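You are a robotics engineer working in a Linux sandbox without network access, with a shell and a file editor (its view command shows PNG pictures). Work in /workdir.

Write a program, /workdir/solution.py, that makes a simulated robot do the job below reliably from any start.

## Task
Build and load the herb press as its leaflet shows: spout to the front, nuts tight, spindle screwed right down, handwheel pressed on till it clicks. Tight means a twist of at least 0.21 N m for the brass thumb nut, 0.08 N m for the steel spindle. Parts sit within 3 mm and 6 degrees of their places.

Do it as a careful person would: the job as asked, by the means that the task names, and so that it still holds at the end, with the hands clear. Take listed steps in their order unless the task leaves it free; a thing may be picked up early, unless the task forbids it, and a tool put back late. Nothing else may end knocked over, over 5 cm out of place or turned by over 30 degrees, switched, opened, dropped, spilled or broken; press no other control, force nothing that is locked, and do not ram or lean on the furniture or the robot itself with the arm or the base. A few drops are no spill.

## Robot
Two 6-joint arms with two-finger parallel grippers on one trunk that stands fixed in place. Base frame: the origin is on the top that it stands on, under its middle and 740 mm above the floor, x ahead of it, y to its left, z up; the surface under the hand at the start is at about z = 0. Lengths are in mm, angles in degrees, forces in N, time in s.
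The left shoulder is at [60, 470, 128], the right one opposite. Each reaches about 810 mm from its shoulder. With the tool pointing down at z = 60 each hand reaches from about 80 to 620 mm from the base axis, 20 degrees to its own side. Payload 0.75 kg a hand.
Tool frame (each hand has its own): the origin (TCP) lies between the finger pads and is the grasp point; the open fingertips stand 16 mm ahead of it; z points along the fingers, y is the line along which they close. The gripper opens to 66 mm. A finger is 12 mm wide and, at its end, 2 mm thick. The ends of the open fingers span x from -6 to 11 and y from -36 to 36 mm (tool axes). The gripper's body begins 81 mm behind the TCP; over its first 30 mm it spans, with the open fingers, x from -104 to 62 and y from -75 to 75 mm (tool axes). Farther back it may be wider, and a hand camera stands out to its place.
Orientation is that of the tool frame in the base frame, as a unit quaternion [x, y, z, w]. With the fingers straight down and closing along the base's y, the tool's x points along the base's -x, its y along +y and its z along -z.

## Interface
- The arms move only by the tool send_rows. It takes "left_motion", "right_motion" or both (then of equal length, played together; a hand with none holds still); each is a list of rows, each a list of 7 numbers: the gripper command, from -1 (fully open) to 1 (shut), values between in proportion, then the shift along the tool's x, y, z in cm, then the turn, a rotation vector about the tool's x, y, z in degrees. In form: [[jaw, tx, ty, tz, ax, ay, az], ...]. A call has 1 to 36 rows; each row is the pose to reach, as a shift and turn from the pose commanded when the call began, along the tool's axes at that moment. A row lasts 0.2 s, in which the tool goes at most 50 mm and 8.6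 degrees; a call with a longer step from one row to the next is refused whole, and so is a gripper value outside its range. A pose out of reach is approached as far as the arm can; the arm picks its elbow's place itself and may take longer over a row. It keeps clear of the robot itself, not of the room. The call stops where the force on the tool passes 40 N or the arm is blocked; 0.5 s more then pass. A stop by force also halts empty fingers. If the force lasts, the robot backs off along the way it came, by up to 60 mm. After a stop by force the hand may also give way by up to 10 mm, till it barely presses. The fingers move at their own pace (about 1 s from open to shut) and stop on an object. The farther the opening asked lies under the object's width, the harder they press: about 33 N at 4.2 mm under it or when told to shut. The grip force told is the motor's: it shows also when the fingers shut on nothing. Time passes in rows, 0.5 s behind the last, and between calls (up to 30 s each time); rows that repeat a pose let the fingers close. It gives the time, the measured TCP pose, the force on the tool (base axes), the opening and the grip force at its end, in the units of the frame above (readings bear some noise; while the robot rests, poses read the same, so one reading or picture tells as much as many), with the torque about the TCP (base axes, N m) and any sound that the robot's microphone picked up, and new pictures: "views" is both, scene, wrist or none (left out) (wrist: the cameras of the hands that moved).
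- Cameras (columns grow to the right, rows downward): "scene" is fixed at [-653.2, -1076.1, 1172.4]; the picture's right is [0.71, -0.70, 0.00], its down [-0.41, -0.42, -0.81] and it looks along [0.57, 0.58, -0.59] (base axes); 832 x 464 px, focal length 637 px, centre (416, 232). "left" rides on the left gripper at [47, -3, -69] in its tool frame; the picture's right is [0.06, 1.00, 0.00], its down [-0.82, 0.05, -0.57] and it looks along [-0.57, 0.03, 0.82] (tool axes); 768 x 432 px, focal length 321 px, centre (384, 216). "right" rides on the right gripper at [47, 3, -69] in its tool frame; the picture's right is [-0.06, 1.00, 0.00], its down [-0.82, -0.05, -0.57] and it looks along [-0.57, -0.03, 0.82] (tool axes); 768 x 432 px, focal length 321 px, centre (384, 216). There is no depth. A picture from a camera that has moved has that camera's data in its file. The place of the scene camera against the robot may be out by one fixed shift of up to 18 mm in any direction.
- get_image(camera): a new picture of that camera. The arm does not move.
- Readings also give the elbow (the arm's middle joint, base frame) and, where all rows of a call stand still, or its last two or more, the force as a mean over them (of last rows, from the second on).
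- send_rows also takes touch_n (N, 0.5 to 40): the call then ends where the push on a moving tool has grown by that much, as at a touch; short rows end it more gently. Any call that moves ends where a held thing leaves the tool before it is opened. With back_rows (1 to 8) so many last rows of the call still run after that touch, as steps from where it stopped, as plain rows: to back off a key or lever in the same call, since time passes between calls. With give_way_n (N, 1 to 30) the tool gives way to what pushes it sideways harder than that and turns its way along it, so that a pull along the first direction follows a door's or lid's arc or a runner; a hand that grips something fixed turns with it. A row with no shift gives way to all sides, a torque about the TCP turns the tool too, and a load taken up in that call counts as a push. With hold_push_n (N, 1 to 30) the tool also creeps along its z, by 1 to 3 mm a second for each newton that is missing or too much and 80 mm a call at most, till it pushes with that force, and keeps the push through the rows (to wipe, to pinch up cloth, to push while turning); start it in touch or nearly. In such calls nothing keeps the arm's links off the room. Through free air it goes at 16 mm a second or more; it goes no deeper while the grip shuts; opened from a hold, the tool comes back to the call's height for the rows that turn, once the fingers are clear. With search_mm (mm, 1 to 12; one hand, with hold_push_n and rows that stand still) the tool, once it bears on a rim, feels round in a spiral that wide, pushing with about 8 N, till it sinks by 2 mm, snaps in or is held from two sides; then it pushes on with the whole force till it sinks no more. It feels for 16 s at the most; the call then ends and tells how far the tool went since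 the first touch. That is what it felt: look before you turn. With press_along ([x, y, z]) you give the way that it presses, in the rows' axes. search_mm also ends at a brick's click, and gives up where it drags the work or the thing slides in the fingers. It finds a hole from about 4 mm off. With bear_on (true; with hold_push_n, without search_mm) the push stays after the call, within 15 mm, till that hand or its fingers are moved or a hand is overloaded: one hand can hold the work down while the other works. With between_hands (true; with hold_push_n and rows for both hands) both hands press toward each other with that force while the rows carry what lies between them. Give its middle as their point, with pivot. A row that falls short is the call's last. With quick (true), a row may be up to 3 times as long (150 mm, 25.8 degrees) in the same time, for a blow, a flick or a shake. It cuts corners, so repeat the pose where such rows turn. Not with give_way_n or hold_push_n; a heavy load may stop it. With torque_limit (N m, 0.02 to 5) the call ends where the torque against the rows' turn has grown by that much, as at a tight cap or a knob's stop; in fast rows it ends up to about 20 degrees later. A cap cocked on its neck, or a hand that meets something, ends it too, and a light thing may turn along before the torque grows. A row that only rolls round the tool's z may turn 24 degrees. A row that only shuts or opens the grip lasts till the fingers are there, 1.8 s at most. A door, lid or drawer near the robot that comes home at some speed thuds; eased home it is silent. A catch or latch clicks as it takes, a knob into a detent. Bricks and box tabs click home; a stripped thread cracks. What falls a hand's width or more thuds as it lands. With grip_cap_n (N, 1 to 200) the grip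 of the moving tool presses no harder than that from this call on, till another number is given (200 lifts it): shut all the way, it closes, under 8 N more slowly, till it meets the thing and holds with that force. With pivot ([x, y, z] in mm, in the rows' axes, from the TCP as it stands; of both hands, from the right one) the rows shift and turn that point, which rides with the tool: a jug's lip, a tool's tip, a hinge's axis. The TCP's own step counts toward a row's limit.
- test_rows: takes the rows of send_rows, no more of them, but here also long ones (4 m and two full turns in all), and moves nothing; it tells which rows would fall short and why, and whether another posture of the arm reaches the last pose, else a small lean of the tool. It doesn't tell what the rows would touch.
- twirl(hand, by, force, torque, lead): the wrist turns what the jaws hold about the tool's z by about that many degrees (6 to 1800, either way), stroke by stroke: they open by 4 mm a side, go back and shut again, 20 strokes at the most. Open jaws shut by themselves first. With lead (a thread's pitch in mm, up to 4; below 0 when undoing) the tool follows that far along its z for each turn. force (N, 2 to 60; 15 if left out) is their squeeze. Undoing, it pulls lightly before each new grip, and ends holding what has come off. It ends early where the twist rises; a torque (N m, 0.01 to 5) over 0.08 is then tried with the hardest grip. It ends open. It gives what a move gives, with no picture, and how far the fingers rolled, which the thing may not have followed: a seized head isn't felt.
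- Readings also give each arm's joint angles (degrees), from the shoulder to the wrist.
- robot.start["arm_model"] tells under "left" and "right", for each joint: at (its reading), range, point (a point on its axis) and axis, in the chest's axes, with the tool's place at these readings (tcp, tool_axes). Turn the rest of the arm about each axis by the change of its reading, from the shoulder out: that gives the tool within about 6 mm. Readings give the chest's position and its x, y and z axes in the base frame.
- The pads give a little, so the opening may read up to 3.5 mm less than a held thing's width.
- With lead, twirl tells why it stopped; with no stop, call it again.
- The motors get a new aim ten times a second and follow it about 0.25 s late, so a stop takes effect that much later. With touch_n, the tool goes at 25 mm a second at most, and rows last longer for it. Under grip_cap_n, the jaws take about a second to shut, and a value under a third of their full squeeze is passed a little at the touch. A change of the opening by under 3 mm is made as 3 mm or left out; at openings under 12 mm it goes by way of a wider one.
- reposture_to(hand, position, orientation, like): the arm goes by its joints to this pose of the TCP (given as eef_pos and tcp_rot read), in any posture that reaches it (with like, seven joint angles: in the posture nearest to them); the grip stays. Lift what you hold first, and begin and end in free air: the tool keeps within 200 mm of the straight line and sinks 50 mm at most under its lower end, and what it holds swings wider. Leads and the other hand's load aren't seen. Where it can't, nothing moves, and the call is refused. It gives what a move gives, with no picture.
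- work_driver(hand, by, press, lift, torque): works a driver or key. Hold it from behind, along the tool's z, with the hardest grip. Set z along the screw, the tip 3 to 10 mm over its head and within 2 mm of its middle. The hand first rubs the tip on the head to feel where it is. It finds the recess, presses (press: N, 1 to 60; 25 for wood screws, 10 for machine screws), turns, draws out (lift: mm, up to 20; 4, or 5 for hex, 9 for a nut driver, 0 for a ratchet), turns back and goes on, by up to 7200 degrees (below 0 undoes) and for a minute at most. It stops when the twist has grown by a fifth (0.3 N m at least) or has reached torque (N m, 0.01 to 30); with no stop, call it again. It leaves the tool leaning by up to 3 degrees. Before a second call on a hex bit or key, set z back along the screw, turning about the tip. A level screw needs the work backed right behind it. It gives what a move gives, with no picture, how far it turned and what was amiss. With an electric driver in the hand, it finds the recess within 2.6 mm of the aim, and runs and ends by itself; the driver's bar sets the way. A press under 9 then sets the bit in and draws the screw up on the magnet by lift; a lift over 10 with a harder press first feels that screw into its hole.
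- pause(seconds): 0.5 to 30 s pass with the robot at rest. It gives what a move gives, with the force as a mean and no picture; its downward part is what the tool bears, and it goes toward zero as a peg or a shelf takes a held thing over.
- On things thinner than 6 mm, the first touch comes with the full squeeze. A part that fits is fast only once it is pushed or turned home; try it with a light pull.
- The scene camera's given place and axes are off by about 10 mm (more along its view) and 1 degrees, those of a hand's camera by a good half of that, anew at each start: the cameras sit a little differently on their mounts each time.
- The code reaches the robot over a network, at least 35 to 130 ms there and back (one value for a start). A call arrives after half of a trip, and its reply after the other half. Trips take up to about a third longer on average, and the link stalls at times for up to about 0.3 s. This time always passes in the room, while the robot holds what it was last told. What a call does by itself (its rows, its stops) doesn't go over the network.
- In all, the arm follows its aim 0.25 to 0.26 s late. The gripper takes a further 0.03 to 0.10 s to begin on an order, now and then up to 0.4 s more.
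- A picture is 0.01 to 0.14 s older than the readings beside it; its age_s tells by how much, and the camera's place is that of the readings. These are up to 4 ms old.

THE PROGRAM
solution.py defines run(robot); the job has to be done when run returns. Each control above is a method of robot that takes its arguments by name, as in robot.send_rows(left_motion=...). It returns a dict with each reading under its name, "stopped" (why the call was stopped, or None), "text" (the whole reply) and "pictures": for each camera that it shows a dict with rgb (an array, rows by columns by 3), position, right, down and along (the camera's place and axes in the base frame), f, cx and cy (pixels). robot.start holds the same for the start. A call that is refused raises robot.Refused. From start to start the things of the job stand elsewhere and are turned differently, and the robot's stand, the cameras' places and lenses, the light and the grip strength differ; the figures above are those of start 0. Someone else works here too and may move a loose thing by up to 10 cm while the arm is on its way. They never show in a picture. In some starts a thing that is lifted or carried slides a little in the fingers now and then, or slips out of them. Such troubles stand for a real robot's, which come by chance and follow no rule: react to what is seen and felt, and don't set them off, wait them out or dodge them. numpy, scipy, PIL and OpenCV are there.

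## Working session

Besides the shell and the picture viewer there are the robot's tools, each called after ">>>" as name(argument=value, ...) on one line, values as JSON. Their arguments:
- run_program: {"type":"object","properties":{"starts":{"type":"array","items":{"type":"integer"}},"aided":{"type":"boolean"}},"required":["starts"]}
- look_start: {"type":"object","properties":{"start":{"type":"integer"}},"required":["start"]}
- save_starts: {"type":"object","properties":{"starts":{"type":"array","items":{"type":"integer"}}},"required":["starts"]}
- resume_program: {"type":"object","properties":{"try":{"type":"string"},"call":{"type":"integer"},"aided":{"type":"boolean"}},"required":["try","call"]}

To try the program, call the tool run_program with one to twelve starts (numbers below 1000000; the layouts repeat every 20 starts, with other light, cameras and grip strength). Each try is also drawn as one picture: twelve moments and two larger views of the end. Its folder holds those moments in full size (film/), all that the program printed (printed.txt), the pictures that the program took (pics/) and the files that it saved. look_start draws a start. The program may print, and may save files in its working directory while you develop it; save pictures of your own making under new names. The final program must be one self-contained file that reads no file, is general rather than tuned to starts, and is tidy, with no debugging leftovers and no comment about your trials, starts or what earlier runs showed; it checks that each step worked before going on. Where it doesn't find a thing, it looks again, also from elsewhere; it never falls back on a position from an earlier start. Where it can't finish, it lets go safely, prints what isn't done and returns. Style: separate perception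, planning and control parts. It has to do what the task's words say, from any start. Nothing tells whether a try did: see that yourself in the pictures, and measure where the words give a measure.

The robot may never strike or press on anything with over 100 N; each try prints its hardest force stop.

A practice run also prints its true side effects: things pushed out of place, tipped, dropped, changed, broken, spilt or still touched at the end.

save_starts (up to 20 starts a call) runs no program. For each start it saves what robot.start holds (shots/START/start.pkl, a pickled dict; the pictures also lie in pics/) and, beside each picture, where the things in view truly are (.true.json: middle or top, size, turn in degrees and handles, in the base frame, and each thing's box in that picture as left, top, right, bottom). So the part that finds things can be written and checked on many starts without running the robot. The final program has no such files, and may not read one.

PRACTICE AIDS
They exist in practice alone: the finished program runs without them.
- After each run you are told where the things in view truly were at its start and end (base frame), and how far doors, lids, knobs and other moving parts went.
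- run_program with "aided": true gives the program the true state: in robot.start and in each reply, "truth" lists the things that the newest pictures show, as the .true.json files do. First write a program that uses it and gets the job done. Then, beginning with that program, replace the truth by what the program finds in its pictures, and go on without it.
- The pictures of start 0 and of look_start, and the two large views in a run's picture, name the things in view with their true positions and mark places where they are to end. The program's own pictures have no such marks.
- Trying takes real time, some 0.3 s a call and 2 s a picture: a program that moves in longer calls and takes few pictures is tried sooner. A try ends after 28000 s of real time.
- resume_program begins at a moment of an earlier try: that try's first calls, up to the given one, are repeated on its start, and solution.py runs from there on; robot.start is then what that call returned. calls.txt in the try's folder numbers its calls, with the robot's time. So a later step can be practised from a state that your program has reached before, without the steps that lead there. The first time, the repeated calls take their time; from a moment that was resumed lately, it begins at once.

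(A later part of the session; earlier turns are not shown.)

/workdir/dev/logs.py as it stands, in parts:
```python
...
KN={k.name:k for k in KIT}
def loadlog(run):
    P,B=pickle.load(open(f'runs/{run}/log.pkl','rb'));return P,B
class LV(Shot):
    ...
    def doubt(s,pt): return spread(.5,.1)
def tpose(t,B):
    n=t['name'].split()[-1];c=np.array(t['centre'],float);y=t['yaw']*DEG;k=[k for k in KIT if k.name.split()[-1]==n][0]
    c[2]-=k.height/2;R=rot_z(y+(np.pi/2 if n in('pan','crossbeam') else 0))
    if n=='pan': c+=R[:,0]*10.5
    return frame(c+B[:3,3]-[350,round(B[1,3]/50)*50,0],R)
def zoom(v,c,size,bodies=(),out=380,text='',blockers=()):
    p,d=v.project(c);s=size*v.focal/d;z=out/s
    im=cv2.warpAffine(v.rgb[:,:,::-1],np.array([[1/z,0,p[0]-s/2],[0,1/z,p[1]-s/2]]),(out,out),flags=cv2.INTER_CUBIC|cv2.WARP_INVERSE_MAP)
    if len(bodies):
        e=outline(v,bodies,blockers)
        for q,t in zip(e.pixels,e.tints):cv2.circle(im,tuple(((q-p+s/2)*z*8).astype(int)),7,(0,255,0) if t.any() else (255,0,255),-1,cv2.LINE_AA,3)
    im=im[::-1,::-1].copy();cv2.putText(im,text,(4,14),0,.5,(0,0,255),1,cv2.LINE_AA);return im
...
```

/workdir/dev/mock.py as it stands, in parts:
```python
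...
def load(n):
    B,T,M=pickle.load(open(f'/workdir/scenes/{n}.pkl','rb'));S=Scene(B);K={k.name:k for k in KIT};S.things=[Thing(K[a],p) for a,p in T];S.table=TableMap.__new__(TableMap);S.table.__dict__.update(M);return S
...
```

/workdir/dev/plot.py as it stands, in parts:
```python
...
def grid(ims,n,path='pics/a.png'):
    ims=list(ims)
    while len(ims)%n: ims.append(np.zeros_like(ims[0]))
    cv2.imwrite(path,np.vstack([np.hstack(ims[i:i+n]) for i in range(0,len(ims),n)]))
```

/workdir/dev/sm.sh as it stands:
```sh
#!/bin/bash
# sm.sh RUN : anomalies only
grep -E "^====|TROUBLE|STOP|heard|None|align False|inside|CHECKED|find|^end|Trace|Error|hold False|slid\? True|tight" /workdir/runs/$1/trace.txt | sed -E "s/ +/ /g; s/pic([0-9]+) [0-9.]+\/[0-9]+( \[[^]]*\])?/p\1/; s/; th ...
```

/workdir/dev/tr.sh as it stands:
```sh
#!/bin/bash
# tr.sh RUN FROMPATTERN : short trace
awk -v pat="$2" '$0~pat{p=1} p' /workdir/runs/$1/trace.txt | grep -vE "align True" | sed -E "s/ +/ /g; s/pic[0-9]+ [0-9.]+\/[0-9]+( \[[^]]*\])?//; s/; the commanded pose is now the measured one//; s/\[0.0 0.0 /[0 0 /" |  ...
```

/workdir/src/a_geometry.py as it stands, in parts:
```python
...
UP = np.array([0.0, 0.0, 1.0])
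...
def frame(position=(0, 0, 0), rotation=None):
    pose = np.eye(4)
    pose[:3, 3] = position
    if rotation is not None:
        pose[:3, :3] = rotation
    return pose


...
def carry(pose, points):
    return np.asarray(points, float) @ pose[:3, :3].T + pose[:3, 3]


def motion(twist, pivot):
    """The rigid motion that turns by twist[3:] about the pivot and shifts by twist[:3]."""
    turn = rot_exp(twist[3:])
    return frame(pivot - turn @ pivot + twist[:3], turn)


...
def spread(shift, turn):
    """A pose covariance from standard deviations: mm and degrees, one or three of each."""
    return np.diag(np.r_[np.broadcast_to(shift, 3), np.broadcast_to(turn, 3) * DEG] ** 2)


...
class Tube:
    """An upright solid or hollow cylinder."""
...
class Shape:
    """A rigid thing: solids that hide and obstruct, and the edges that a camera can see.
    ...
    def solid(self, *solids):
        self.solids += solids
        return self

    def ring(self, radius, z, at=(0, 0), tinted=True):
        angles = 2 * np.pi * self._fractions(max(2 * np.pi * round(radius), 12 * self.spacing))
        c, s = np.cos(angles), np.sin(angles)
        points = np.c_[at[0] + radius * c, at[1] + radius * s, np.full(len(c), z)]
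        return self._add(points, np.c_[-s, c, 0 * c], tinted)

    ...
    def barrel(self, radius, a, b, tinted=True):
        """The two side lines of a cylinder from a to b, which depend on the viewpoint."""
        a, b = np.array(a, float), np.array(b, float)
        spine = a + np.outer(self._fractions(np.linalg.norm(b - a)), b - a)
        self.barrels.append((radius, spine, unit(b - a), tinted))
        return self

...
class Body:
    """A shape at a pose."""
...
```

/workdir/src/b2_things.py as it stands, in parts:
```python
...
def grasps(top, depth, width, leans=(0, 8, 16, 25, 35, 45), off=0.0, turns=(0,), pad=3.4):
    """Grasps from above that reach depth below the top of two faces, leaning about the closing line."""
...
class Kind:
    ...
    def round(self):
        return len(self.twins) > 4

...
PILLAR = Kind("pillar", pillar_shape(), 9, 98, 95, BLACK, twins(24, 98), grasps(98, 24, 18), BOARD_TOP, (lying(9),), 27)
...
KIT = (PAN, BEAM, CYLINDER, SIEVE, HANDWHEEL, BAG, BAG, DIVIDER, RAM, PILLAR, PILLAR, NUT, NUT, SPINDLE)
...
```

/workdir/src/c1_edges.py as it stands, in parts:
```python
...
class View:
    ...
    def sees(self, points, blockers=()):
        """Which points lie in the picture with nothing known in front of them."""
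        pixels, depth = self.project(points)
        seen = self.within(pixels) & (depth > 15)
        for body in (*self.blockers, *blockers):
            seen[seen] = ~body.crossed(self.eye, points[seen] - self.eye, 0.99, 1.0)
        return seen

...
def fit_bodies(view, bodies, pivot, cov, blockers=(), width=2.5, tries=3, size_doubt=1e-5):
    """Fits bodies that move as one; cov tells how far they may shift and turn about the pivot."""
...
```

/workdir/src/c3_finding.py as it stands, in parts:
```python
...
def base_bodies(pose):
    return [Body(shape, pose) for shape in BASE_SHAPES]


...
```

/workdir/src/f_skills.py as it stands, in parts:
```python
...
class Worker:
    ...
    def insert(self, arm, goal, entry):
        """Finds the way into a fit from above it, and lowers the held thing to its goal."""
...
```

```bash
cd /workdir; for r in 033_start23 033_start20; do dev/sm.sh $r 600; done; dev/tr.sh 033_start23 "PICK herb" | grep -B12 -A22 -m2 "TROUBLE" | cut -c1-220 | head -80
```

```text
==== #41 t=51.1 drip pan; CHECKED [-0.4 1.1 -0.3] err[0.1 0.1 -0.2] tilt 0 yaw -90.0;
==== #74 t=119.1 sieve; CHECKED [-0.5 -0.1 -0.5] err[0.1 -0.1 -0.5] tilt 0;
==== #95 t=149.1 cylinder; #126 align False off [-0.5 -0.4 0.0 -0.1 -0.0 -0.1] h4.7 ; CHECKED [-0.4 -0.4 -0.3] err[-0.3 -0.5 -0.3] tilt 0;
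==== #142 t=217.9 herb bag; #159 p41 slid? True 0.36/96 0.56/94 err[-0.2 -0.9 1.2] tilt 0; #170 p43 inside True 102 [0.22 -0.29 -2.04] [0.00 0.91 0.00] err[0.6 0.4 0.0] tilt 0; CHECKED [0 0 0.0] err[0.6 0.4 0.0] tilt 0;
==== #170 t=257.8 divider; #195 p49 inside True 160 [-0.12 0.18 -0.90] [0.00 0.00 1.00] err[-0.4 -0.6 0.0] tilt 0; CHECKED [0 0 0.0] err[-0.4 -0.6 0.0] tilt 0;
==== #195 t=294.9 herb bag; #211 {} STOP heard: thud | row 6 (right hand): the held thing left the tool; #211 TROUBLE the herb bag slipped from the fingers;
==== #211 t=317.6 herb bag; #215 p53 #218 pic54 0.59/495 [-0.1 -0.1 0.1] find 2 [(np.float64(0.82), '[54.9 -132.9 0.0][0 0 0.0]', ' err[-0.1 0.1 0.0] tilt 0')]; #244 p60 inside True 160 [0.20 -0.31 -1.38] [0.00 0.99 0.00] err[-1.4 -1.6 0.0] tilt 0; CHECKED [0 0 0.0] err[-1.4 -1.6 0.0] tilt 0;
==== #244 t=360.4 ram; #267 align False off [0.6 -0.6 0.0 -0.3 0.1 -0.0] h10.0 ; CHECKED [-0.2 0.3 -0.6] err[0.4 -0.3 0.4] tilt 0;
==== #273 t=402.7 pillar; CHECKED [1.2 0.8 -1.7] err[1.1 -0.3 -1.7] tilt 0;
==== #315 t=468.2 pillar; #331 TROUBLE the left arm was stopped: None;
==== #352 t=520.4 pillar; CHECKED [0.6 0.1 -0.9] err[-0.3 -0.1 -0.9] tilt 0;
==== #399 t=581.7 crossbeam; CHECKED [-0.6 -0.3 -0.9] err[0.4 -0.3 -0.9] tilt 0 yaw 90.0;
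==== #427 t=622.5 thumb nut; CHECKED [-0.4 0.3 0.6] err[-0.4 0.3 0.6] tilt 0; #506 tq; 0.16 0.19 0.13 0.13 0.23 0.28 0.30 0.32 0.26 0.24 0.16 tight True; 0.17 0.30 0.36 tight True; CHECKED [0.2 1.0 -2.4] err[0.2 1.0 -1.9] tilt 0;
==== #531 t=804.3 thumb nut; CHECKED [0.5 0.6 -1.2] err[0.5 0.6 -1.2] tilt 0; #572 align False off [-1.4 -0.3 0.0 -0.1 -0.0 -0.1] h4.1 ; #624 tq; 0.13 0.20 0.22 0.17 0.13 0.16 0.26 0.34 0.34 tight True; 0.30 0.31 0.32 0.29 0.15 0.28 tight True; CHECKED [0.4 0.2 -0.3] err[0.4 0.2 0.2] tilt 0;
==== #648 t=1012.7 spindle; #663 align False off [-0.6 -0.4 0.0 -0.1 -0.0 0.1] h1.9 ; #687 align False off [-1.0 0.1 0.0 0.1 0.2 -0.2] h4.6 ; CHECKED [-0.8 1.5 1.2] err[-0.4 1.0 0.7] tilt 0; #773 tq; 0.11 0.19 0.17 0.18 0.31 tight True; 0.23 0.19 tight True; CHECKED [0.4 -1.1 2.0] err[0.5 -1.1 1.5] tilt 0;
==== #789 t=1265.2 handwheel; CHECKED [-0.7 1.2 2.1] err[0.1 -0.2 1.1] tilt 0; #839 {} heard: snap; CHECKED [-0.5 1.4 1.9] err[0.3 -0.0 1.9] tilt 0;end 843 1332.1 1441 56;


==== #41 t=49.3 drip pan; #68 align False off [-0.6 0.2 0.0 -0.0 0.1 0.2] h3.8 ; CHECKED [-1.5 0.2 -0.0] err[-0.1 0.4 0.0] tilt 0 yaw -91.0;
==== #74 t=127.7 sieve; CHECKED [0.1 0.3 -0.4] err[0.4 -0.3 -0.4] tilt 0;
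==== #103 t=166.2 cylinder; #126 align False off [0.4 0.5 0.0 -0.0 0.0 0.1] h5.4 ; CHECKED [-0.1 0.6 -0.4] err[0.3 -0.6 -0.4] tilt 0;
==== #131 t=202.4 herb bag; #164 p41 inside True 140 [0.25 -0.19 -2.47] [0.00 0.50 0.00] err[-0.6 -0.7 0.0] tilt 0; CHECKED [0 0 0.0] err[-0.6 -0.7 0.0] tilt 0;
==== #164 t=242.7 divider; #187 p47 inside True 160 [-0.12 0.18 -1.10] [0.00 0.00 0.99] err[-0.6 0.3 0.0] tilt 0; CHECKED [0 0 0.0] err[-0.6 0.3 0.0] tilt 0;
==== #187 t=269.7 herb bag; #212 p53 inside True 160 [0.20 -0.34 -1.50] [0.01 0.95 0.00] err[0.4 1.3 0.0] tilt 0; CHECKED [0 0 0.0] err[0.4 1.3 0.0] tilt 0;
==== #212 t=304.6 ram; CHECKED [-0.8 -0.6 -0.5] err[-0.6 -0.4 0.5] tilt 0;
==== #237 t=335.5 pillar; CHECKED [-0.1 0.0 -1.4] err[1.3 0.2 -1.3] tilt 0;
==== #279 t=395.4 pillar; CHECKED [-0.6 0.2 -0.7] err[0.5 -0.0 -0.7] tilt 0;
==== #319 t=450.1 crossbeam; CHECKED [-0.5 0.0 -0.8] err[0.5 0.0 -0.8] tilt 0 yaw 90.0;
==== #352 t=499.8 thumb nut; #382 align False off [0.9 0.1 0.0 0.1 -0.1 -0.1] h7.9 ; CHECKED [-0.4 0.0 0.4] err[-0.4 0.0 0.4] tilt 0; #439 tq; 0.15 0.24 0.29 0.36 tight True; 0.28 0.22 0.17 0.25 0.28 0.38 tight True; CHECKED [-0.3 -0.3 -0.7] err[-0.3 -0.3 -0.2] tilt 0;
==== #458 t=684.5 thumb nut; CHECKED [-0.3 0.7 -0.0] err[-0.3 0.7 -0.0] tilt 0; #562 tq; 0.23 0.33 0.38 tight True; 0.29 0.29 0.22 0.13 0.19 tight True; CHECKED [0.4 0.2 0.1] err[0.4 0.2 0.6] tilt 0;
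==== #579 t=896.3 spindle; CHECKED [-1.0 0.5 2.0] err[-0.2 0.3 1.5] tilt 0; #676 tq; 0.13 0.15 0.16 0.34 tight True; 0.31 0.26 tight True; CHECKED [-0.1 -1.2 1.0] err[0.5 -0.9 0.5] tilt 0;
==== #696 t=1103.9 handwheel; CHECKED [-0.9 1.8 2.3] err[-0.4 0.5 1.3] tilt 0; #819 {} heard: snap; CHECKED [-0.6 1.4 1.6] err[-0.2 0.2 1.6] tilt 0;end 823 1260.8 1390 53;

 #186  slid? False 0.57/113 0.57/113 err[-0.1 0.0 -0.2] true[-2 0 89] tilt 1
 #192 dip to 82.2 short 0.1 xy [0.0 -0.1] F [0.6, -0.5, 0.9]
 #195  inside True 160 [-0.12 0.18 -0.90] [0.00 0.00 1.00] err[-0.4 -0.6 0.0] true[-1 1 46] tilt 0
 CHECKED [0 0 0.0] err[-0.4 -0.6 0.0] true[-1 1 46] tilt 0
==== #195 t=294.9 herb bag
#195 t=294.9 PICK herb bag right 16 True [118.0 -208.6 0.0][0 0 0.0]
 #199  locate herb bag 0.76/114 [118.4 -207.5 0.6][-0.1 -0.0 30.0] err[-0.6 1.5 0.6] true[119 -209 10] tilt 0
 #201  locate herb bag 0.75/114 [118.5 -207.3 1.1][-0.2 -0.1 30.1] err[-0.6 1.7 1.1] true[119 -209 10] tilt 0
 #207 dip to 14.1 short -0.8 xy [0.9 -0.0] F [-2.2, -1.5, 1.0]
 #208 gripped gap 42.1 33.1 [0.5 0.0 -1.0 0.0 -0.1 0.0]
 #210  hold True 0.65/93 0.65/98 [0.9 -0.0 -1.3 -0.0 -0.1 0.0] [118.8 -207.7 30.4][-0.3 -0.2 29.7] err[-1.3 1.3 1.4] true[120 -209 39] tilt 0
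 #211 send_rows {} STOP heard: thud | stopped in row 6 (right hand): the held thing left the tool
 #211 TROUBLE the herb bag slipped from the fingers
==== #211 t=317.6 herb bag
 #215  #218 pic54 0.59/495 [-0.1 -0.1 0.1] find 2 [(np.float64(0.82), '[54.9 -132.9 0.0][0 0 0.0]', ' err[-0.1 0.1 0.0] true[55 -133 10] tilt 0')]
#218 t=325.8 PICK herb bag right 16 True [54.9 -132.9 0.0][0 0 0.0]
 #221  locate herb bag 0.77/114 [54.8 -132.0 0.4][-0.0 -0.0 75.0] err[-0.2 1.0 0.4] true[55 -133 10] tilt 0
 #223  locate herb bag 0.69/114 [54.9 -132.1 0.7][-0.1 -0.1 75.0] err[-0.2 0.8 0.7] true[55 -133 10] tilt 0
 #226 dip to 13.7 short -0.3 xy [0.6 0.0] F [-0.2, -0.4, -0.2]
 #227 gripped gap 42.1 33.2 [0.1 0.0 -0.3 0.0 0.2 0.0]
 #229  hold True 0.59/95 0.60/96 [-0.3 0.0 -1.4 -0.0 0.2 0.0] [54.7 -132.8 29.0][-0.4 0.1 74.9] err[-0.4 1.2 1.0] true[55 -134 38] tilt 0
 #231  hold True 0.59/95 0.59/96 [-0.1 0.0 -1.8 -0.0 0.1 0.0] [-2.5 3.6 134.4][-0.1 -0.2 45.1] err[-0.5 -0.4 1.4] true[-2 4 143] tilt 0
 #233  slid? False 0.45/95 0.52/99 err[0.2 -1.2 1.3] true[-2 1 94] tilt 0
 #239 dip to 77.0 short 0.2 xy [-0.3 -0.8] F [-0.2, -1.0, 1.4]
 #241 dip to 76.5 short 0.5 xy [-0.1 -0.4] F [-2.0, -3.3, -0.2]
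 #244  inside True 160 [0.20 -0.31 -1.38] [0.00 0.99 0.00] err[-1.4 -1.6 0.0] true[0 2 59] tilt 0
 CHECKED [0 0 0.0] err[-1.4 -1.6 0.0] true[0 2 59] tilt 0
==== #244 t=360.4 ram
#244 t=360.4 PICK ram right 16 True [180.2 -277.7 0.0][0 0 0.0]
 #247  locate ram 0.54/160 [180.3 -278.2 -0.7][0.1 0.0 30.0] err[-0.7 -0.2 -0.7] true[181 -278 15] tilt 0
 #249  locate ram 0.51/154 [180.3 -277.7 -0.9][0 0 30.0] err[-0.7 0.3 -0.9] true[181 -278 15] tilt 0
 #252 dip to 19.2 short 0.4 xy [0.0 0.4] F [-1.8, -0.6, 0.3]
 #253 gripped gap 16.9 32.8 [0.4 0.0 0.3 0.0 0.1 0.0]
 #255  hold True 0.57/110 0.57/110 [0.1 -0.0 0.4 0.0 -0.4 -0.1] [179.8 -278.5 29.5][-0.3 -0.1 29.9] err[-0.2 0.5 -0.5] true[180 -279 45] tilt 0
 #257  hold True 0.60/110 0.60/110 [0.1 -0.0 0.5 0.0 -0.4 -0.0] [-0.5 1.6 136.3][0.1 -0.0 45.1] err[-0.4 -0.4 -0.7] true[0 2 152] tilt 1
--
 #308 dip to 14.0 short -0.5 xy [0.4 0.0] F [0.9, -1.8, 0.8]
 #311  locate pillar 0.44/175 [4.4 67.7 16.0][-1.3 1.6 0.0] err[3.3 -3.9 1.9] true[0 73 63] tilt 0
 #313  locate pillar 0.37/185 [7.5 70.1 13.3][-1.9 1.2 0.0] err[5.8 -1.9 -0.7] true[0 73 63] tilt 0
 #315  locate pillar 0.64/194 [0.9 72.6 12.3][0.2 0.1 -0.0] err[1.1 -0.3 -1.7] true[0 73 63] tilt 0
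 CHECKED [1.2 0.8 -1.7] err[1.1 -0.3 -1.7] true[0 73 63] tilt 0
==== #315 t=468.2 pillar
#315 t=468.2 PICK pillar left 25 True [132.6 227.3 10.0][0 0 0.0]
 #318  locate pillar 0.74/125 [132.1 227.1 9.2][-0.0 -0.0 -30.0] err[0.1 0.1 -0.8] true[132 227 59] tilt 0
 #322  locate pillar 0.76/152 [132.3 226.9 9.1][-0.1 0.1 -30.0] err[0.2 -0.1 -0.9] true[132 227 59] tilt 0
 #327 dip to 89.3 short -2.4 xy [-0.3 0.3] F [-0.9, -0.1, -0.4]
 #328 gripped gap 16.6 33.0 [-1.7 0.0 -1.8 0.0 -0.3 0.0]
 #330  hold True 0.71/185 0.72/185 [-2.4 0.0 -1.4 -0.0 -1.1 0.0] [132.7 227.3 53.8][-0.8 0.6 -29.9] err[0.0 -0.2 -1.2] true[132 228 104] tilt 1
 #331 TROUBLE the left arm was stopped: None
 #332  hold True 0.75/184 0.75/184 [-2.4 0.1 -1.5 -0.0 -1.2 0.1] [2.6 -77.9 204.7][-0.7 1.0 -60.3] err[0.0 -1.0 -1.4] true[2 -76 255] tilt 1
 #335  hold True 0.71/185 0.71/185 [-2.4 0.0 -1.5 -0.0 -1.2 0.0] [134.2 235.2 91.1][-0.3 0.2 -29.8] err[-0.0 0.3 -0.9] true[134 235 141] tilt 0
 #342  slid? False 0.72/185 0.72/185 err[0.6 -0.1 -0.8] true[133 228 91] tilt 1
 #345 dip to 30.1 short 0.2 xy [-1.6 -0.8] F [-2.0, 0.3, 0.0]
 #347 dip to 10.4 short 3.1 xy [1.4 -0.7] F [-1.2, 0.4, 0.8]
 #350 dip to 9.1 short 0.3 xy [0.7 0.3] F [-3.2, 0.7, 4.7]
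==== #352 t=520.4 pillar
#352 t=520.4 PICK pillar left 25 True [133.0 227.1 9.4][0.1 0.0 -29.8]
 #355  locate pillar 0.73/111 [132.7 227.6 9.0][0.1 -0.0 -14.8] err[0.7 -0.4 -1.0] true[132 228 59] tilt 0
 #359  locate pillar 0.73/138 [132.6 227.9 8.9][-0.0 -0.0 -14.8] err[0.6 -0.2 -1.1] true[132 228 59] tilt 0
 #363 dip to 89.0 short -0.8 xy [0.6 0.7] F [-0.2, 0.2, 0.4]
 #364 gripped gap 16.4 33.0 [0 0 -0.9 0.0 -0.0 0.0]
 #366  hold True 0.73/177 0.74/179 [-1.7 -0.1 -0.6 0.0 -1.1 -0.2] [131.7 226.9 55.8][-0.7 0.8 -14.4] err[0.1 -0.4 -1.2] true[131 228 106] tilt 1
 #368  hold True 0.76/176 0.76/176 [-1.6 -0.1 -0.7 0.0 -1.1 -0.1] [-0.2 -76.5 197.2][-0.3 0.8 -60.5] err[0.5 -0.8 -0.8] true[-1 -75 247] tilt 0
 #370  slid? False 0.76/175 0.76/175 err[0.6 -0.6 -1.1] true[-1 -71 197] tilt 0
 #377 dip to 136.5 short 0.2 xy [-0.2 -0.2] F [-2.0, 3.7, -1.9]
 #379 dip to 116.7 short 1.0 xy [0.1 0.1] F [0.8, -1.6, 1.4]
 #382 dip to 97.7 short 2.9 xy [0.0 0.0] F [2.1, -1.1, 1.1]
 #385 dip to 80.6 short 2.4 xy [0.3 0.4] F [-0.6, -0.8, 1.3]
 #387 dip to 63.0 short 3.4 xy [0.3 0.4] F [-0.9, 1.1, 0.3]
 #389 dip to 46.4 short 3.9 xy [0.6 0.3] F [-0.8, 0.2, 0.9]
 #392 dip to 30.3 short 1.1 xy [-0.3 0.2] F [-0.3, -0.7, 0.9]
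```

View /workdir/runs/033_start23/film.png

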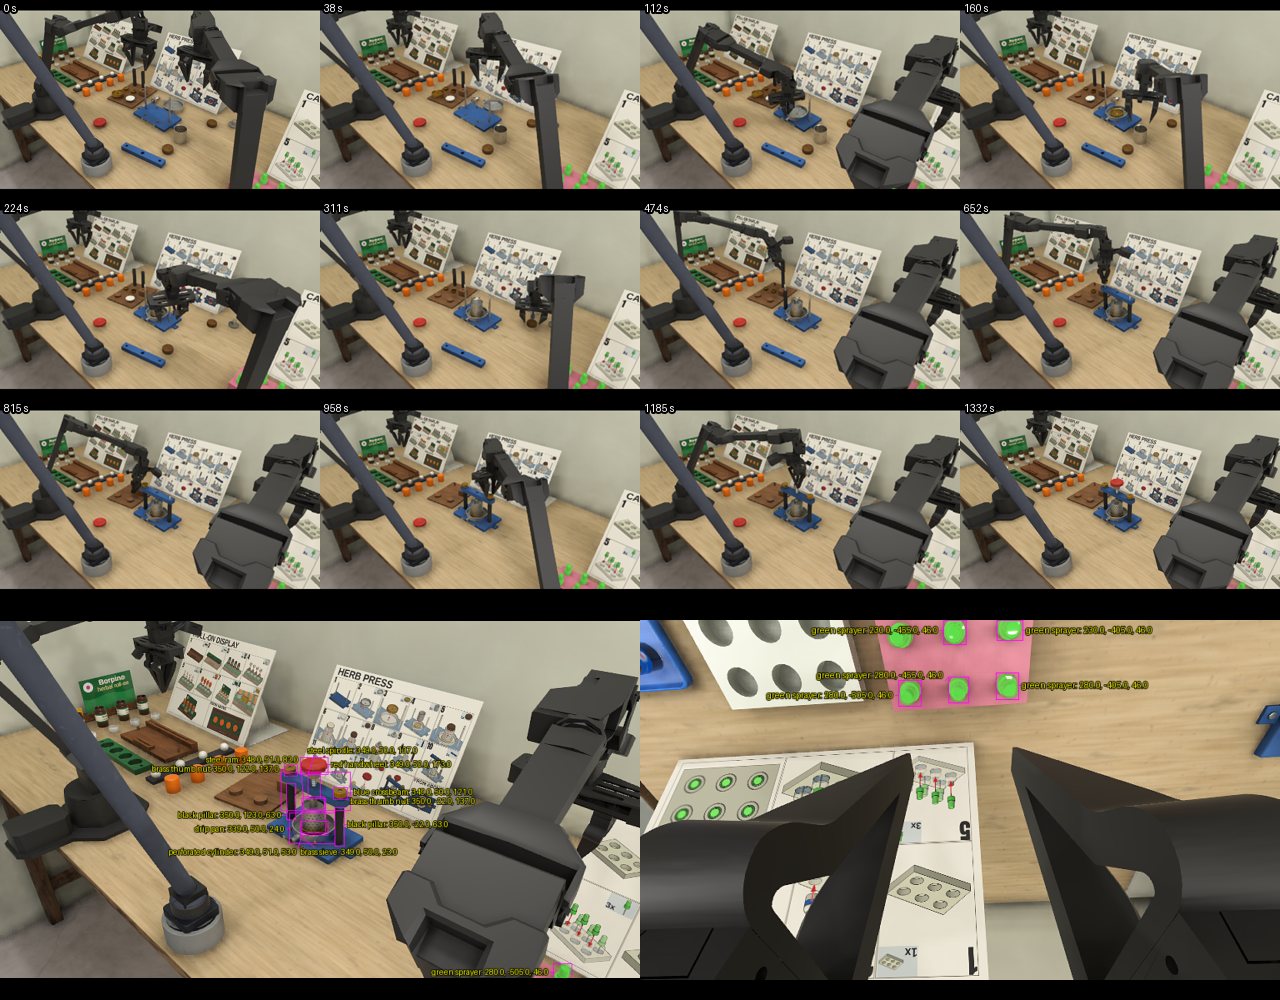

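```bash
cd /workdir && export OMP_NUM_THREADS=1 && grep -E "#(309|31[0-5]) " runs/033_start23/trace.txt | cut -c1-150; python3 - <<'E'
import pickle,numpy as np
np.set_printoptions(precision=1,suppress=True,linewidth=200)
for n,side,pre,aims,q,r in pickle.load(open('runs/033_start23/aims.pkl','rb')):
    if n==331: print(np.degrees(pre[1]),'\n',np.degrees(aims[::2]),'\n',np.degrees(aims[-1]),'\n',np.degrees(q),r)
E
grep -E "^ *33[01]" runs/033_start23/calls.txt | cut -c1-300; cat > dev/t5.py <<'E'
from logs import *
P,B=loadlog('033_start23');ims=[]
for p in P:
    if p['n'] in(311,313,315):
        v=LV(p);T=B@frame((0,72,14));bl=[Body(KN[n].shape,Q) for n,Q in p['things'] if np.linalg.norm(Q[:3,3]-T[:3,3])>8]+base_bodies(B);c=carry(T,(0,0,49))
        f=fit_bodies(v,[Body(PILLAR.shape,T)],c,spread(1.8,1)+v.doubt(c),bl,width=6,size_doubt=.01)
        ims+=[zoom(v,c+20*UP,130,[Body(PILLAR.shape,f.motion@T)],460,f'{f.score:.2f}',bl)]
grid(ims,3)
E
timeout 100 python3 dev/t5.py
```

```text
  #311 pic72 0.65/332 [0.2 -0.1 -0.1]     locate pillar 0.44/175 [4.4 67.7 16.0][-1.3 1.6 0.0] err[3.3 -3.9 1.9] true[0 73 63] tilt 0
  #313 pic73 0.65/299 [0.1 -0.0 -0.1]     locate pillar 0.37/185 [7.5 70.1 13.3][-1.9 1.2 0.0] err[5.8 -1.9 -0.7] true[0 73 63] tilt 0
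  #315 pic74 0.59/582 [-0.0 0.1 -0.1]     locate pillar 0.64/194 [0.9 72.6 12.3][0.2 0.1 -0.0] err[1.1 -0.3 -1.7] true[0 73 63] tilt 0
==== #315 t=468.2 pillar
#315 t=468.2 PICK pillar left 25 True [132.6 227.3 10.0][0.0 0.0 0.0]
[-22.6   8.1  99.8  -4.7  49.3  11.4] 
 [[-25.9  10.   92.3  -4.2  53.7  10.6]
 [-33.1  15.5  77.9  -3.5  62.6   9. ]
 [-40.3  21.   63.6  -2.7  71.4   7.4]
 [-47.5  26.5  49.2  -2.   80.3   5.9]
 [-54.7  32.   34.9  -1.3  89.1   4.3]
 [-58.2  34.8  27.7  -1.   93.5   3.5]] 
 [-58.2  34.8  27.7  -1.   93.5   3.5] 
 [-58.6  40.6  17.5  -1.2  98.5   3.6] False
330 488.5 s get_image
331 491.4 s send_rows
```

View /workdir/pics/a.png

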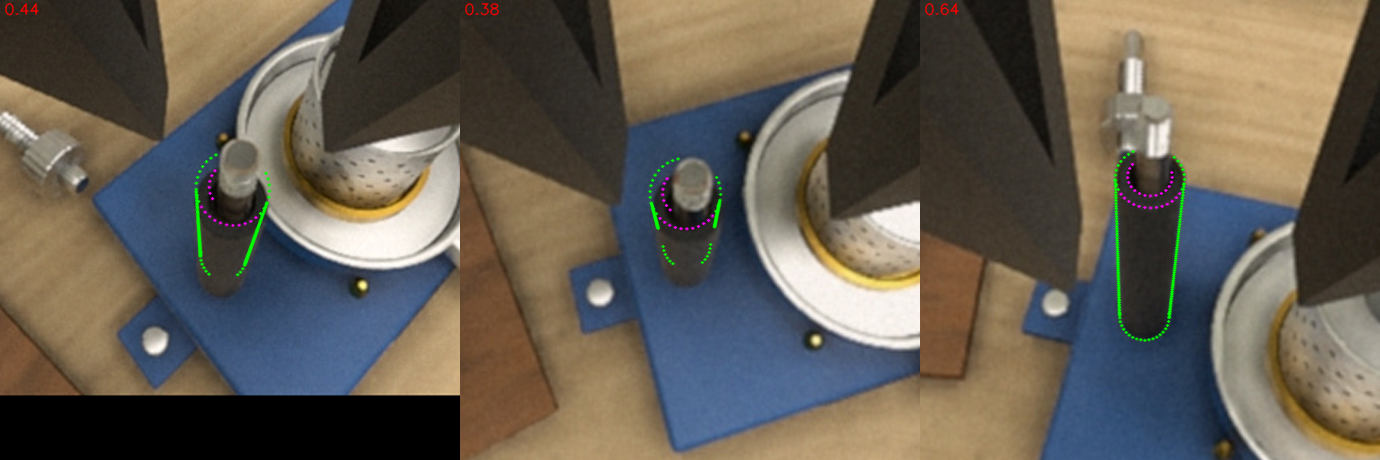

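```bash
cd /workdir && export OMP_NUM_THREADS=1 && cat > dev/t5.py <<'E'
from logs import *
P,B=loadlog('033_start23');ims=[]
for p in P:
    if p['n'] in(311,313):
        v=LV(p);T=B@frame((0,72,14));bl=[Body(KN[n].shape,Q) for n,Q in p['things'] if np.linalg.norm(Q[:3,3]-T[:3,3])>8]+base_bodies(B);c=carry(T,(0,0,49))
        for w in (6,4,2.5):
          for cov in (spread(1.8,1),spread(.7,.4)):
            f=fit_bodies(v,[Body(PILLAR.shape,T)],c,cov+v.doubt(c),bl,width=w,size_doubt=.01);print(w,round(f.score,2),f.count,carry(f.motion,c)-c)
        ims+=[zoom(v,c,90,[Body(PILLAR.shape,T)],460,'',bl)]
grid(ims,3)
E
timeout 100 python3 dev/t5.py
```

```text
6 0.44 171 [ 3.34 -2.91  2.02]
6 0.36 194 [-0.2  -0.31 -0.26]
4 0.55 124 [ 2.64 -1.98 -2.06]
4 0.36 194 [-0.2  -0.31 -0.26]
2.5 0.55 124 [ 2.63 -1.97 -2.06]
2.5 0.37 194 [-0.19 -0.3  -0.29]
6 0.38 183 [ 5.72 -0.88 -0.75]
6 0.38 157 [ 1.14  1.48 -0.53]
4 0.37 185 [ 5.66 -0.88 -0.78]
4 0.38 157 [ 1.14  1.48 -0.53]
2.5 0.6 79 [ 2.    0.66 -1.95]
2.5 0.38 157 [ 1.14  1.49 -0.52]
```

View /workdir/pics/a.png

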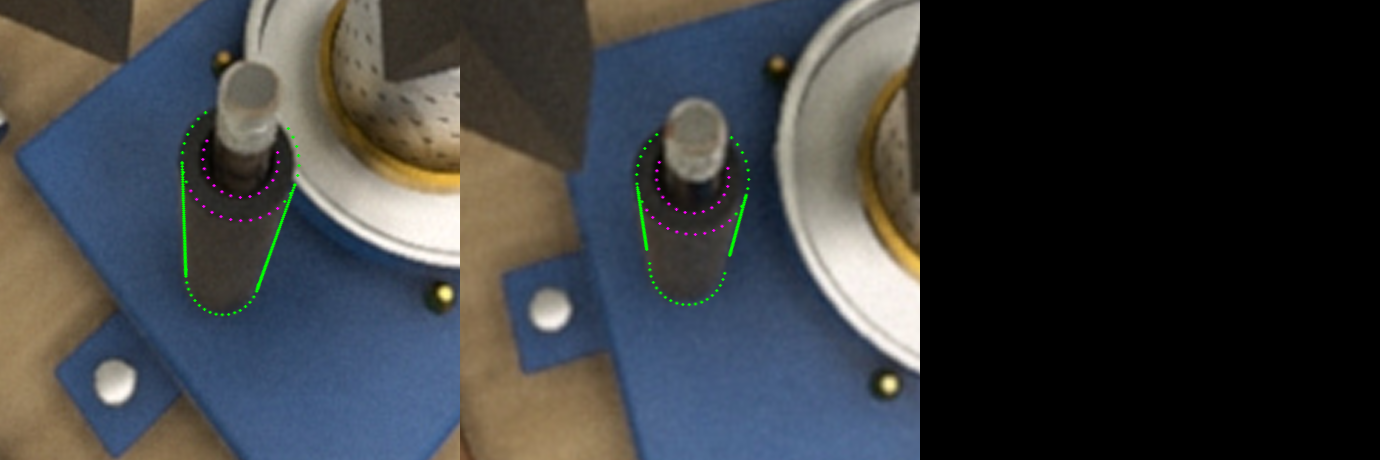

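```bash
cd /workdir && export OMP_NUM_THREADS=1 && cat > dev/var.py <<'E'
from logs import *
def gather(name,runs,far=230):
    D=[];k=KN[name]
    for r in runs:
        P,B=loadlog(r)
        for i,p in enumerate(P):
            if i<18 or 'things' not in p: continue
            for t in [t for t in p['truth'] or [] if t['name'].split()[-1]==name.split()[-1] and t['tilt']<1.5]:
                Q=tpose(t,B);eye=(p['tool']@p['mount'])[:3,3];top=carry(Q,(0,0,k.face))
                if np.linalg.norm(eye-top)>far: continue
                v=LV(p);bl=[Body(KN[n].shape,T) for n,T in p['things'] if (n!=name or np.linalg.norm(T[:2,3]-Q[:2,3])>k.radius+20) and np.linalg.norm(T[:3,3]-Q[:3,3])<200]+base_bodies(B)
                if v.sees(Body(k.shape,Q).cloud,bl[:-1]).mean()<.6: continue
                held=p['gap']<k.grasps[0].width+1 and np.linalg.norm(p['tool'][:3,3]-top)<60
                D.append((v,Q,'h' if held else 'p' if np.linalg.norm(Q[:2,3]-B[:2,3])<90 else 't',bl))
    return D
def compare(name,M,runs,cov=spread(1.8,1),**kw):
    D=gather(name,runs,**kw);tags=np.array([d[2] for d in D]);k=KN[name]
    for n,S in M.items():
        E=[]
        for v,Q,tag,bl in D:
            c=carry(Q,(0,0,k.height/2));top=carry(Q,(0,0,k.height));f=fit_bodies(v,[Body(S,Q)],c,cov,bl,width=6,size_doubt=.01);E.append([f.score,*carry(f.motion,top)-top,np.linalg.norm((carry(f.motion,Q[:3,3])-Q[:3,3])[:2])])
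        E=np.array(E)
        print(n,*[f'\n   {t} {(tags==t).sum()} sc{np.percentile(E[tags==t,0],[0,10,50])} topxy{np.percentile(np.hypot(*E[tags==t,1:3].T),[50,90,100]).round(1)} foot{np.percentile(E[tags==t,4],[50,90,100]).round(1)} z{np.percentile(E[tags==t,3],[5,50,95]).round(1)}' for t in 'tph' if t in tags])
E
cat > dev/t6.py <<'E'
from var import *
def mk(t): return Shape(t).solid(Tube(8.84,0,97.5,5.7)).ring(8.84,97.5).ring(5.7,98).ring(8.84,.5).barrel(8.84,(0,0,1),(0,0,97))
compare('pillar',{'old':PILLAR.shape,'plain':mk(None),'b':mk((-.6,-.7,-1))},['033_start23','033_start20','032_start7','032_start3'])
E
timeout 500 python3 dev/t6.py
```

```text
old 
   t 24 sc[0.45 0.48 0.74] topxy[0.8 1.3 1.4] foot[0.9 1.7 4. ] z[-2.1 -0.8  0.2] 
   p 13 sc[0.45 0.47 0.63] topxy[1.2 3.  4.1] foot[2.3 6.6 6.8] z[-1.9 -1.6  0.7] 
   h 29 sc[0.44 0.54 0.71] topxy[0.6 1.1 1.5] foot[0.8 1.4 1.8] z[-1.2 -0.4  0.1]
plain 
   t 24 sc[0.53 0.55 0.72] topxy[0.6 1.  1.3] foot[0.8 1.  1.4] z[-1.  -0.6  0.3] 
   p 13 sc[0.52 0.55 0.64] topxy[0.7 1.8 2.5] foot[0.8 2.2 2.5] z[-1.5  0.   1.3] 
   h 29 sc[0.49 0.57 0.69] topxy[0.6 1.1 1.2] foot[0.8 1.3 1.5] z[-1.1 -0.4  0.3]
b 
   t 24 sc[0.42 0.44 0.74] topxy[0.8 1.3 1.5] foot[0.9 1.7 4.1] z[-2.  -0.8  0.2] 
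   p 13 sc[0.45 0.5  0.66] topxy[1.2 3.  4. ] foot[2.2 6.3 6.8] z[-1.8 -1.6  0.8] 
   h 29 sc[0.41 0.53 0.7 ] topxy[0.6 1.1 1.6] foot[0.8 1.4 1.8] z[-1.2 -0.4  0.1]
```

```bash
cd /workdir && export OMP_NUM_THREADS=1 && python3 - <<'E'
import sys;sys.path.insert(0,'dev');from ed import sub
sub('b2_',"Shape((-1, -1, -1)).solid(Tube(8.84","Shape().solid(Tube(8.84")
E
cat > dev/t6.py <<'E'
from var import *
import copy
def plain(S):
    S=copy.copy(S);S.tinted=S.tinted&False;S.barrels=[(*b[:3],False) for b in S.barrels];return S
R=['033_start23','033_start20','032_start7','032_start3']
for n in sys.argv[1].split(','):
    k=[k for k in KIT if n in k.name][0];print('==',n);compare(k.name,{'old':k.shape,**({'plain':plain(k.shape)} if k.shape.tint.any() else {})},R,spread(1.8,1 if k.tilt_shows else (.2,.2,1)),far=190)
E
(timeout 500 python3 dev/t6.py sieve,bag,divider,ram > /tmp/a.txt &  timeout 500 python3 dev/t6.py beam,wheel,spindle,cyl > /tmp/b.txt; wait); cat /tmp/a.txt /tmp/b.txt
```

```text
== sieve
old 
   t 8 sc[0.62 0.62 0.66] topxy[0.3 0.6 0.6] foot[0.4 0.6 0.6] z[-0.2  0.1  0.4] 
   p 8 sc[0.6  0.6  0.64] topxy[0.4 0.9 0.9] foot[0.5 0.9 0.9] z[-0.5 -0.2  0. ] 
   h 12 sc[0.43 0.46 0.54] topxy[0.6 0.8 1. ] foot[0.6 0.8 0.9] z[-0.6 -0.   0.2]
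plain 
   t 8 sc[0.63 0.65 0.67] topxy[0.3 0.6 0.6] foot[0.4 0.6 0.6] z[-0.1  0.1  0.4] 
   p 8 sc[0.62 0.62 0.65] topxy[0.4 0.9 0.9] foot[0.4 0.9 0.9] z[-0.4 -0.2  0. ] 
   h 12 sc[0.58 0.59 0.61] topxy[0.6 0.8 1. ] foot[0.6 0.8 0.9] z[-0.6  0.   0.2]
== bag
old 
   t 19 sc[0.63 0.69 0.74] topxy[0.7 1.7 1.9] foot[0.8 1.7 1.8] z[-0.2  0.6  1.2] 
   p 8 sc[0.4  0.41 0.53] topxy[0.6 1.4 1.9] foot[0.6 1.4 1.9] z[-0.4 -0.   2.1] 
   h 26 sc[0.37 0.48 0.6 ] topxy[0.7 5.6 6.9] foot[0.6 5.6 6.9] z[0.1 0.8 4. ]
plain 
   t 19 sc[0.58 0.67 0.69] topxy[0.7 1.7 2.1] foot[0.8 1.7 2.1] z[-0.2  0.6  1.2] 
   p 8 sc[0.43 0.46 0.53] topxy[0.5 0.7 1. ] foot[0.5 0.7 1. ] z[-1.3 -0.7 -0.1] 
   h 26 sc[0.53 0.58 0.63] topxy[0.6 1.2 1.8] foot[0.6 1.1 1.8] z[0.2 0.7 1.6]
== divider
old 
   t 9 sc[0.76 0.76 0.81] topxy[0.6 1.  1.4] foot[0.6 1.  1.4] z[0.5 0.9 1.2] 
   p 7 sc[0.3  0.3  0.34] topxy[3.6 5.7 6.4] foot[3.6 5.7 6.4] z[-3.3 -1.2  1.6] 
   h 12 sc[0.24 0.33 0.58] topxy[0.5 0.9 1.4] foot[0.5 0.9 1.4] z[-1.1  0.5  0.9]
plain 
   t 9 sc[0.73 0.73 0.78] topxy[0.6 1.  1.4] foot[0.6 1.  1.3] z[0.5 0.9 1.2] 
   p 7 sc[0.59 0.62 0.73] topxy[0.6 1.1 1.4] foot[0.6 1.1 1.4] z[-0.1  0.3  0.5] 
   h 12 sc[0.43 0.5  0.61] topxy[0.5 0.9 1.2] foot[0.5 0.9 1.2] z[-0.1  0.4  0.7]
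== ram
old 
   t 15 sc[0.47 0.51 0.54] topxy[0.9 1.2 1.3] foot[1.  1.3 1.4] z[-0.9 -0.6  0.5] 
   p 4 sc[0.52 0.53 0.55] topxy[0.5 0.7 0.7] foot[0.5 0.7 0.7] z[0.2 0.4 0.7] 
   h 12 sc[0.38 0.53 0.6 ] topxy[0.5 1.1 4. ] foot[0.6 1.  4.2] z[-1.  -0.2  0.7]
== beam
old 
   t 12 sc[0.57 0.63 0.75] topxy[0.9 1.4 2.1] foot[0.9 2.  2.6] z[-1.1  0.   0.5] 
   p 11 sc[0.43 0.47 0.55] topxy[0.5 2.5 4.4] foot[0.5 2.8 4.4] z[-1.8 -0.9  0.5] 
   h 10 sc[0.54 0.56 0.71] topxy[0.6 0.9 1.1] foot[0.6 1.1 1.3] z[-1.2 -0.7  0.6]
plain 
   t 12 sc[0.58 0.66 0.73] topxy[0.8 1.6 1.8] foot[1.  2.  2.7] z[-1.1 -0.   0.6] 
   p 11 sc[0.53 0.6  0.66] topxy[0.5 0.7 2. ] foot[0.5 0.7 2.3] z[-1.2 -1.  -0.1] 
   h 10 sc[0.57 0.68 0.75] topxy[0.6 0.9 1. ] foot[0.6 1.2 1.2] z[-1.1 -0.6  0.7]
== wheel
old 
   t 6 sc[0.52 0.52 0.54] topxy[0.4 0.7 0.7] foot[0.4 0.7 0.7] z[0.9 1.9 2.1] 
   p 9 sc[0.51 0.54 0.57] topxy[0.8 1.  1.2] foot[0.7 1.  1.2] z[0.8 1.5 1.6] 
   h 10 sc[0.47 0.47 0.51] topxy[0.6 0.8 0.8] foot[0.6 0.8 0.8] z[-0.2  0.9  1.8]
plain 
   t 6 sc[0.52 0.52 0.54] topxy[0.4 0.7 0.7] foot[0.4 0.7 0.7] z[0.9 1.7 2. ] 
   p 9 sc[0.55 0.57 0.6 ] topxy[0.8 1.1 1.3] foot[0.8 1.1 1.2] z[0.9 1.8 2. ] 
   h 10 sc[0.54 0.55 0.57] topxy[0.5 0.8 0.9] foot[0.5 0.7 0.9] z[-0.4  0.8  1.9]
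== spindle
old 
   t 17 sc[0.41 0.45 0.49] topxy[1.6 2.  2.4] foot[0.7 2.4 3.3] z[0.  0.7 1.6] 
   p 35 sc[0.4  0.51 0.56] topxy[1.3 1.7 1.9] foot[1.1 1.6 1.8] z[-0.3  0.3  1.5] 
   h 6 sc[0.46 0.47 0.48] topxy[0.4 1.2 1.4] foot[0.7 1.2 1.6] z[-1.2 -0.5 -0.3]
== cyl
old 
   t 9 sc[0.47 0.48 0.56] topxy[1.3 1.9 1.9] foot[1.  1.6 2.9] z[-1.5 -1.3  0.3] 
   p 18 sc[0.46 0.57 0.6 ] topxy[0.6 1.1 1.6] foot[0.5 0.8 1.1] z[-0.9 -0.2  0.1] 
   h 17 sc[0.41 0.47 0.58] topxy[0.5 1.  1.8] foot[0.5 1.  1.1] z[-1.7 -0.3  0.1]
```

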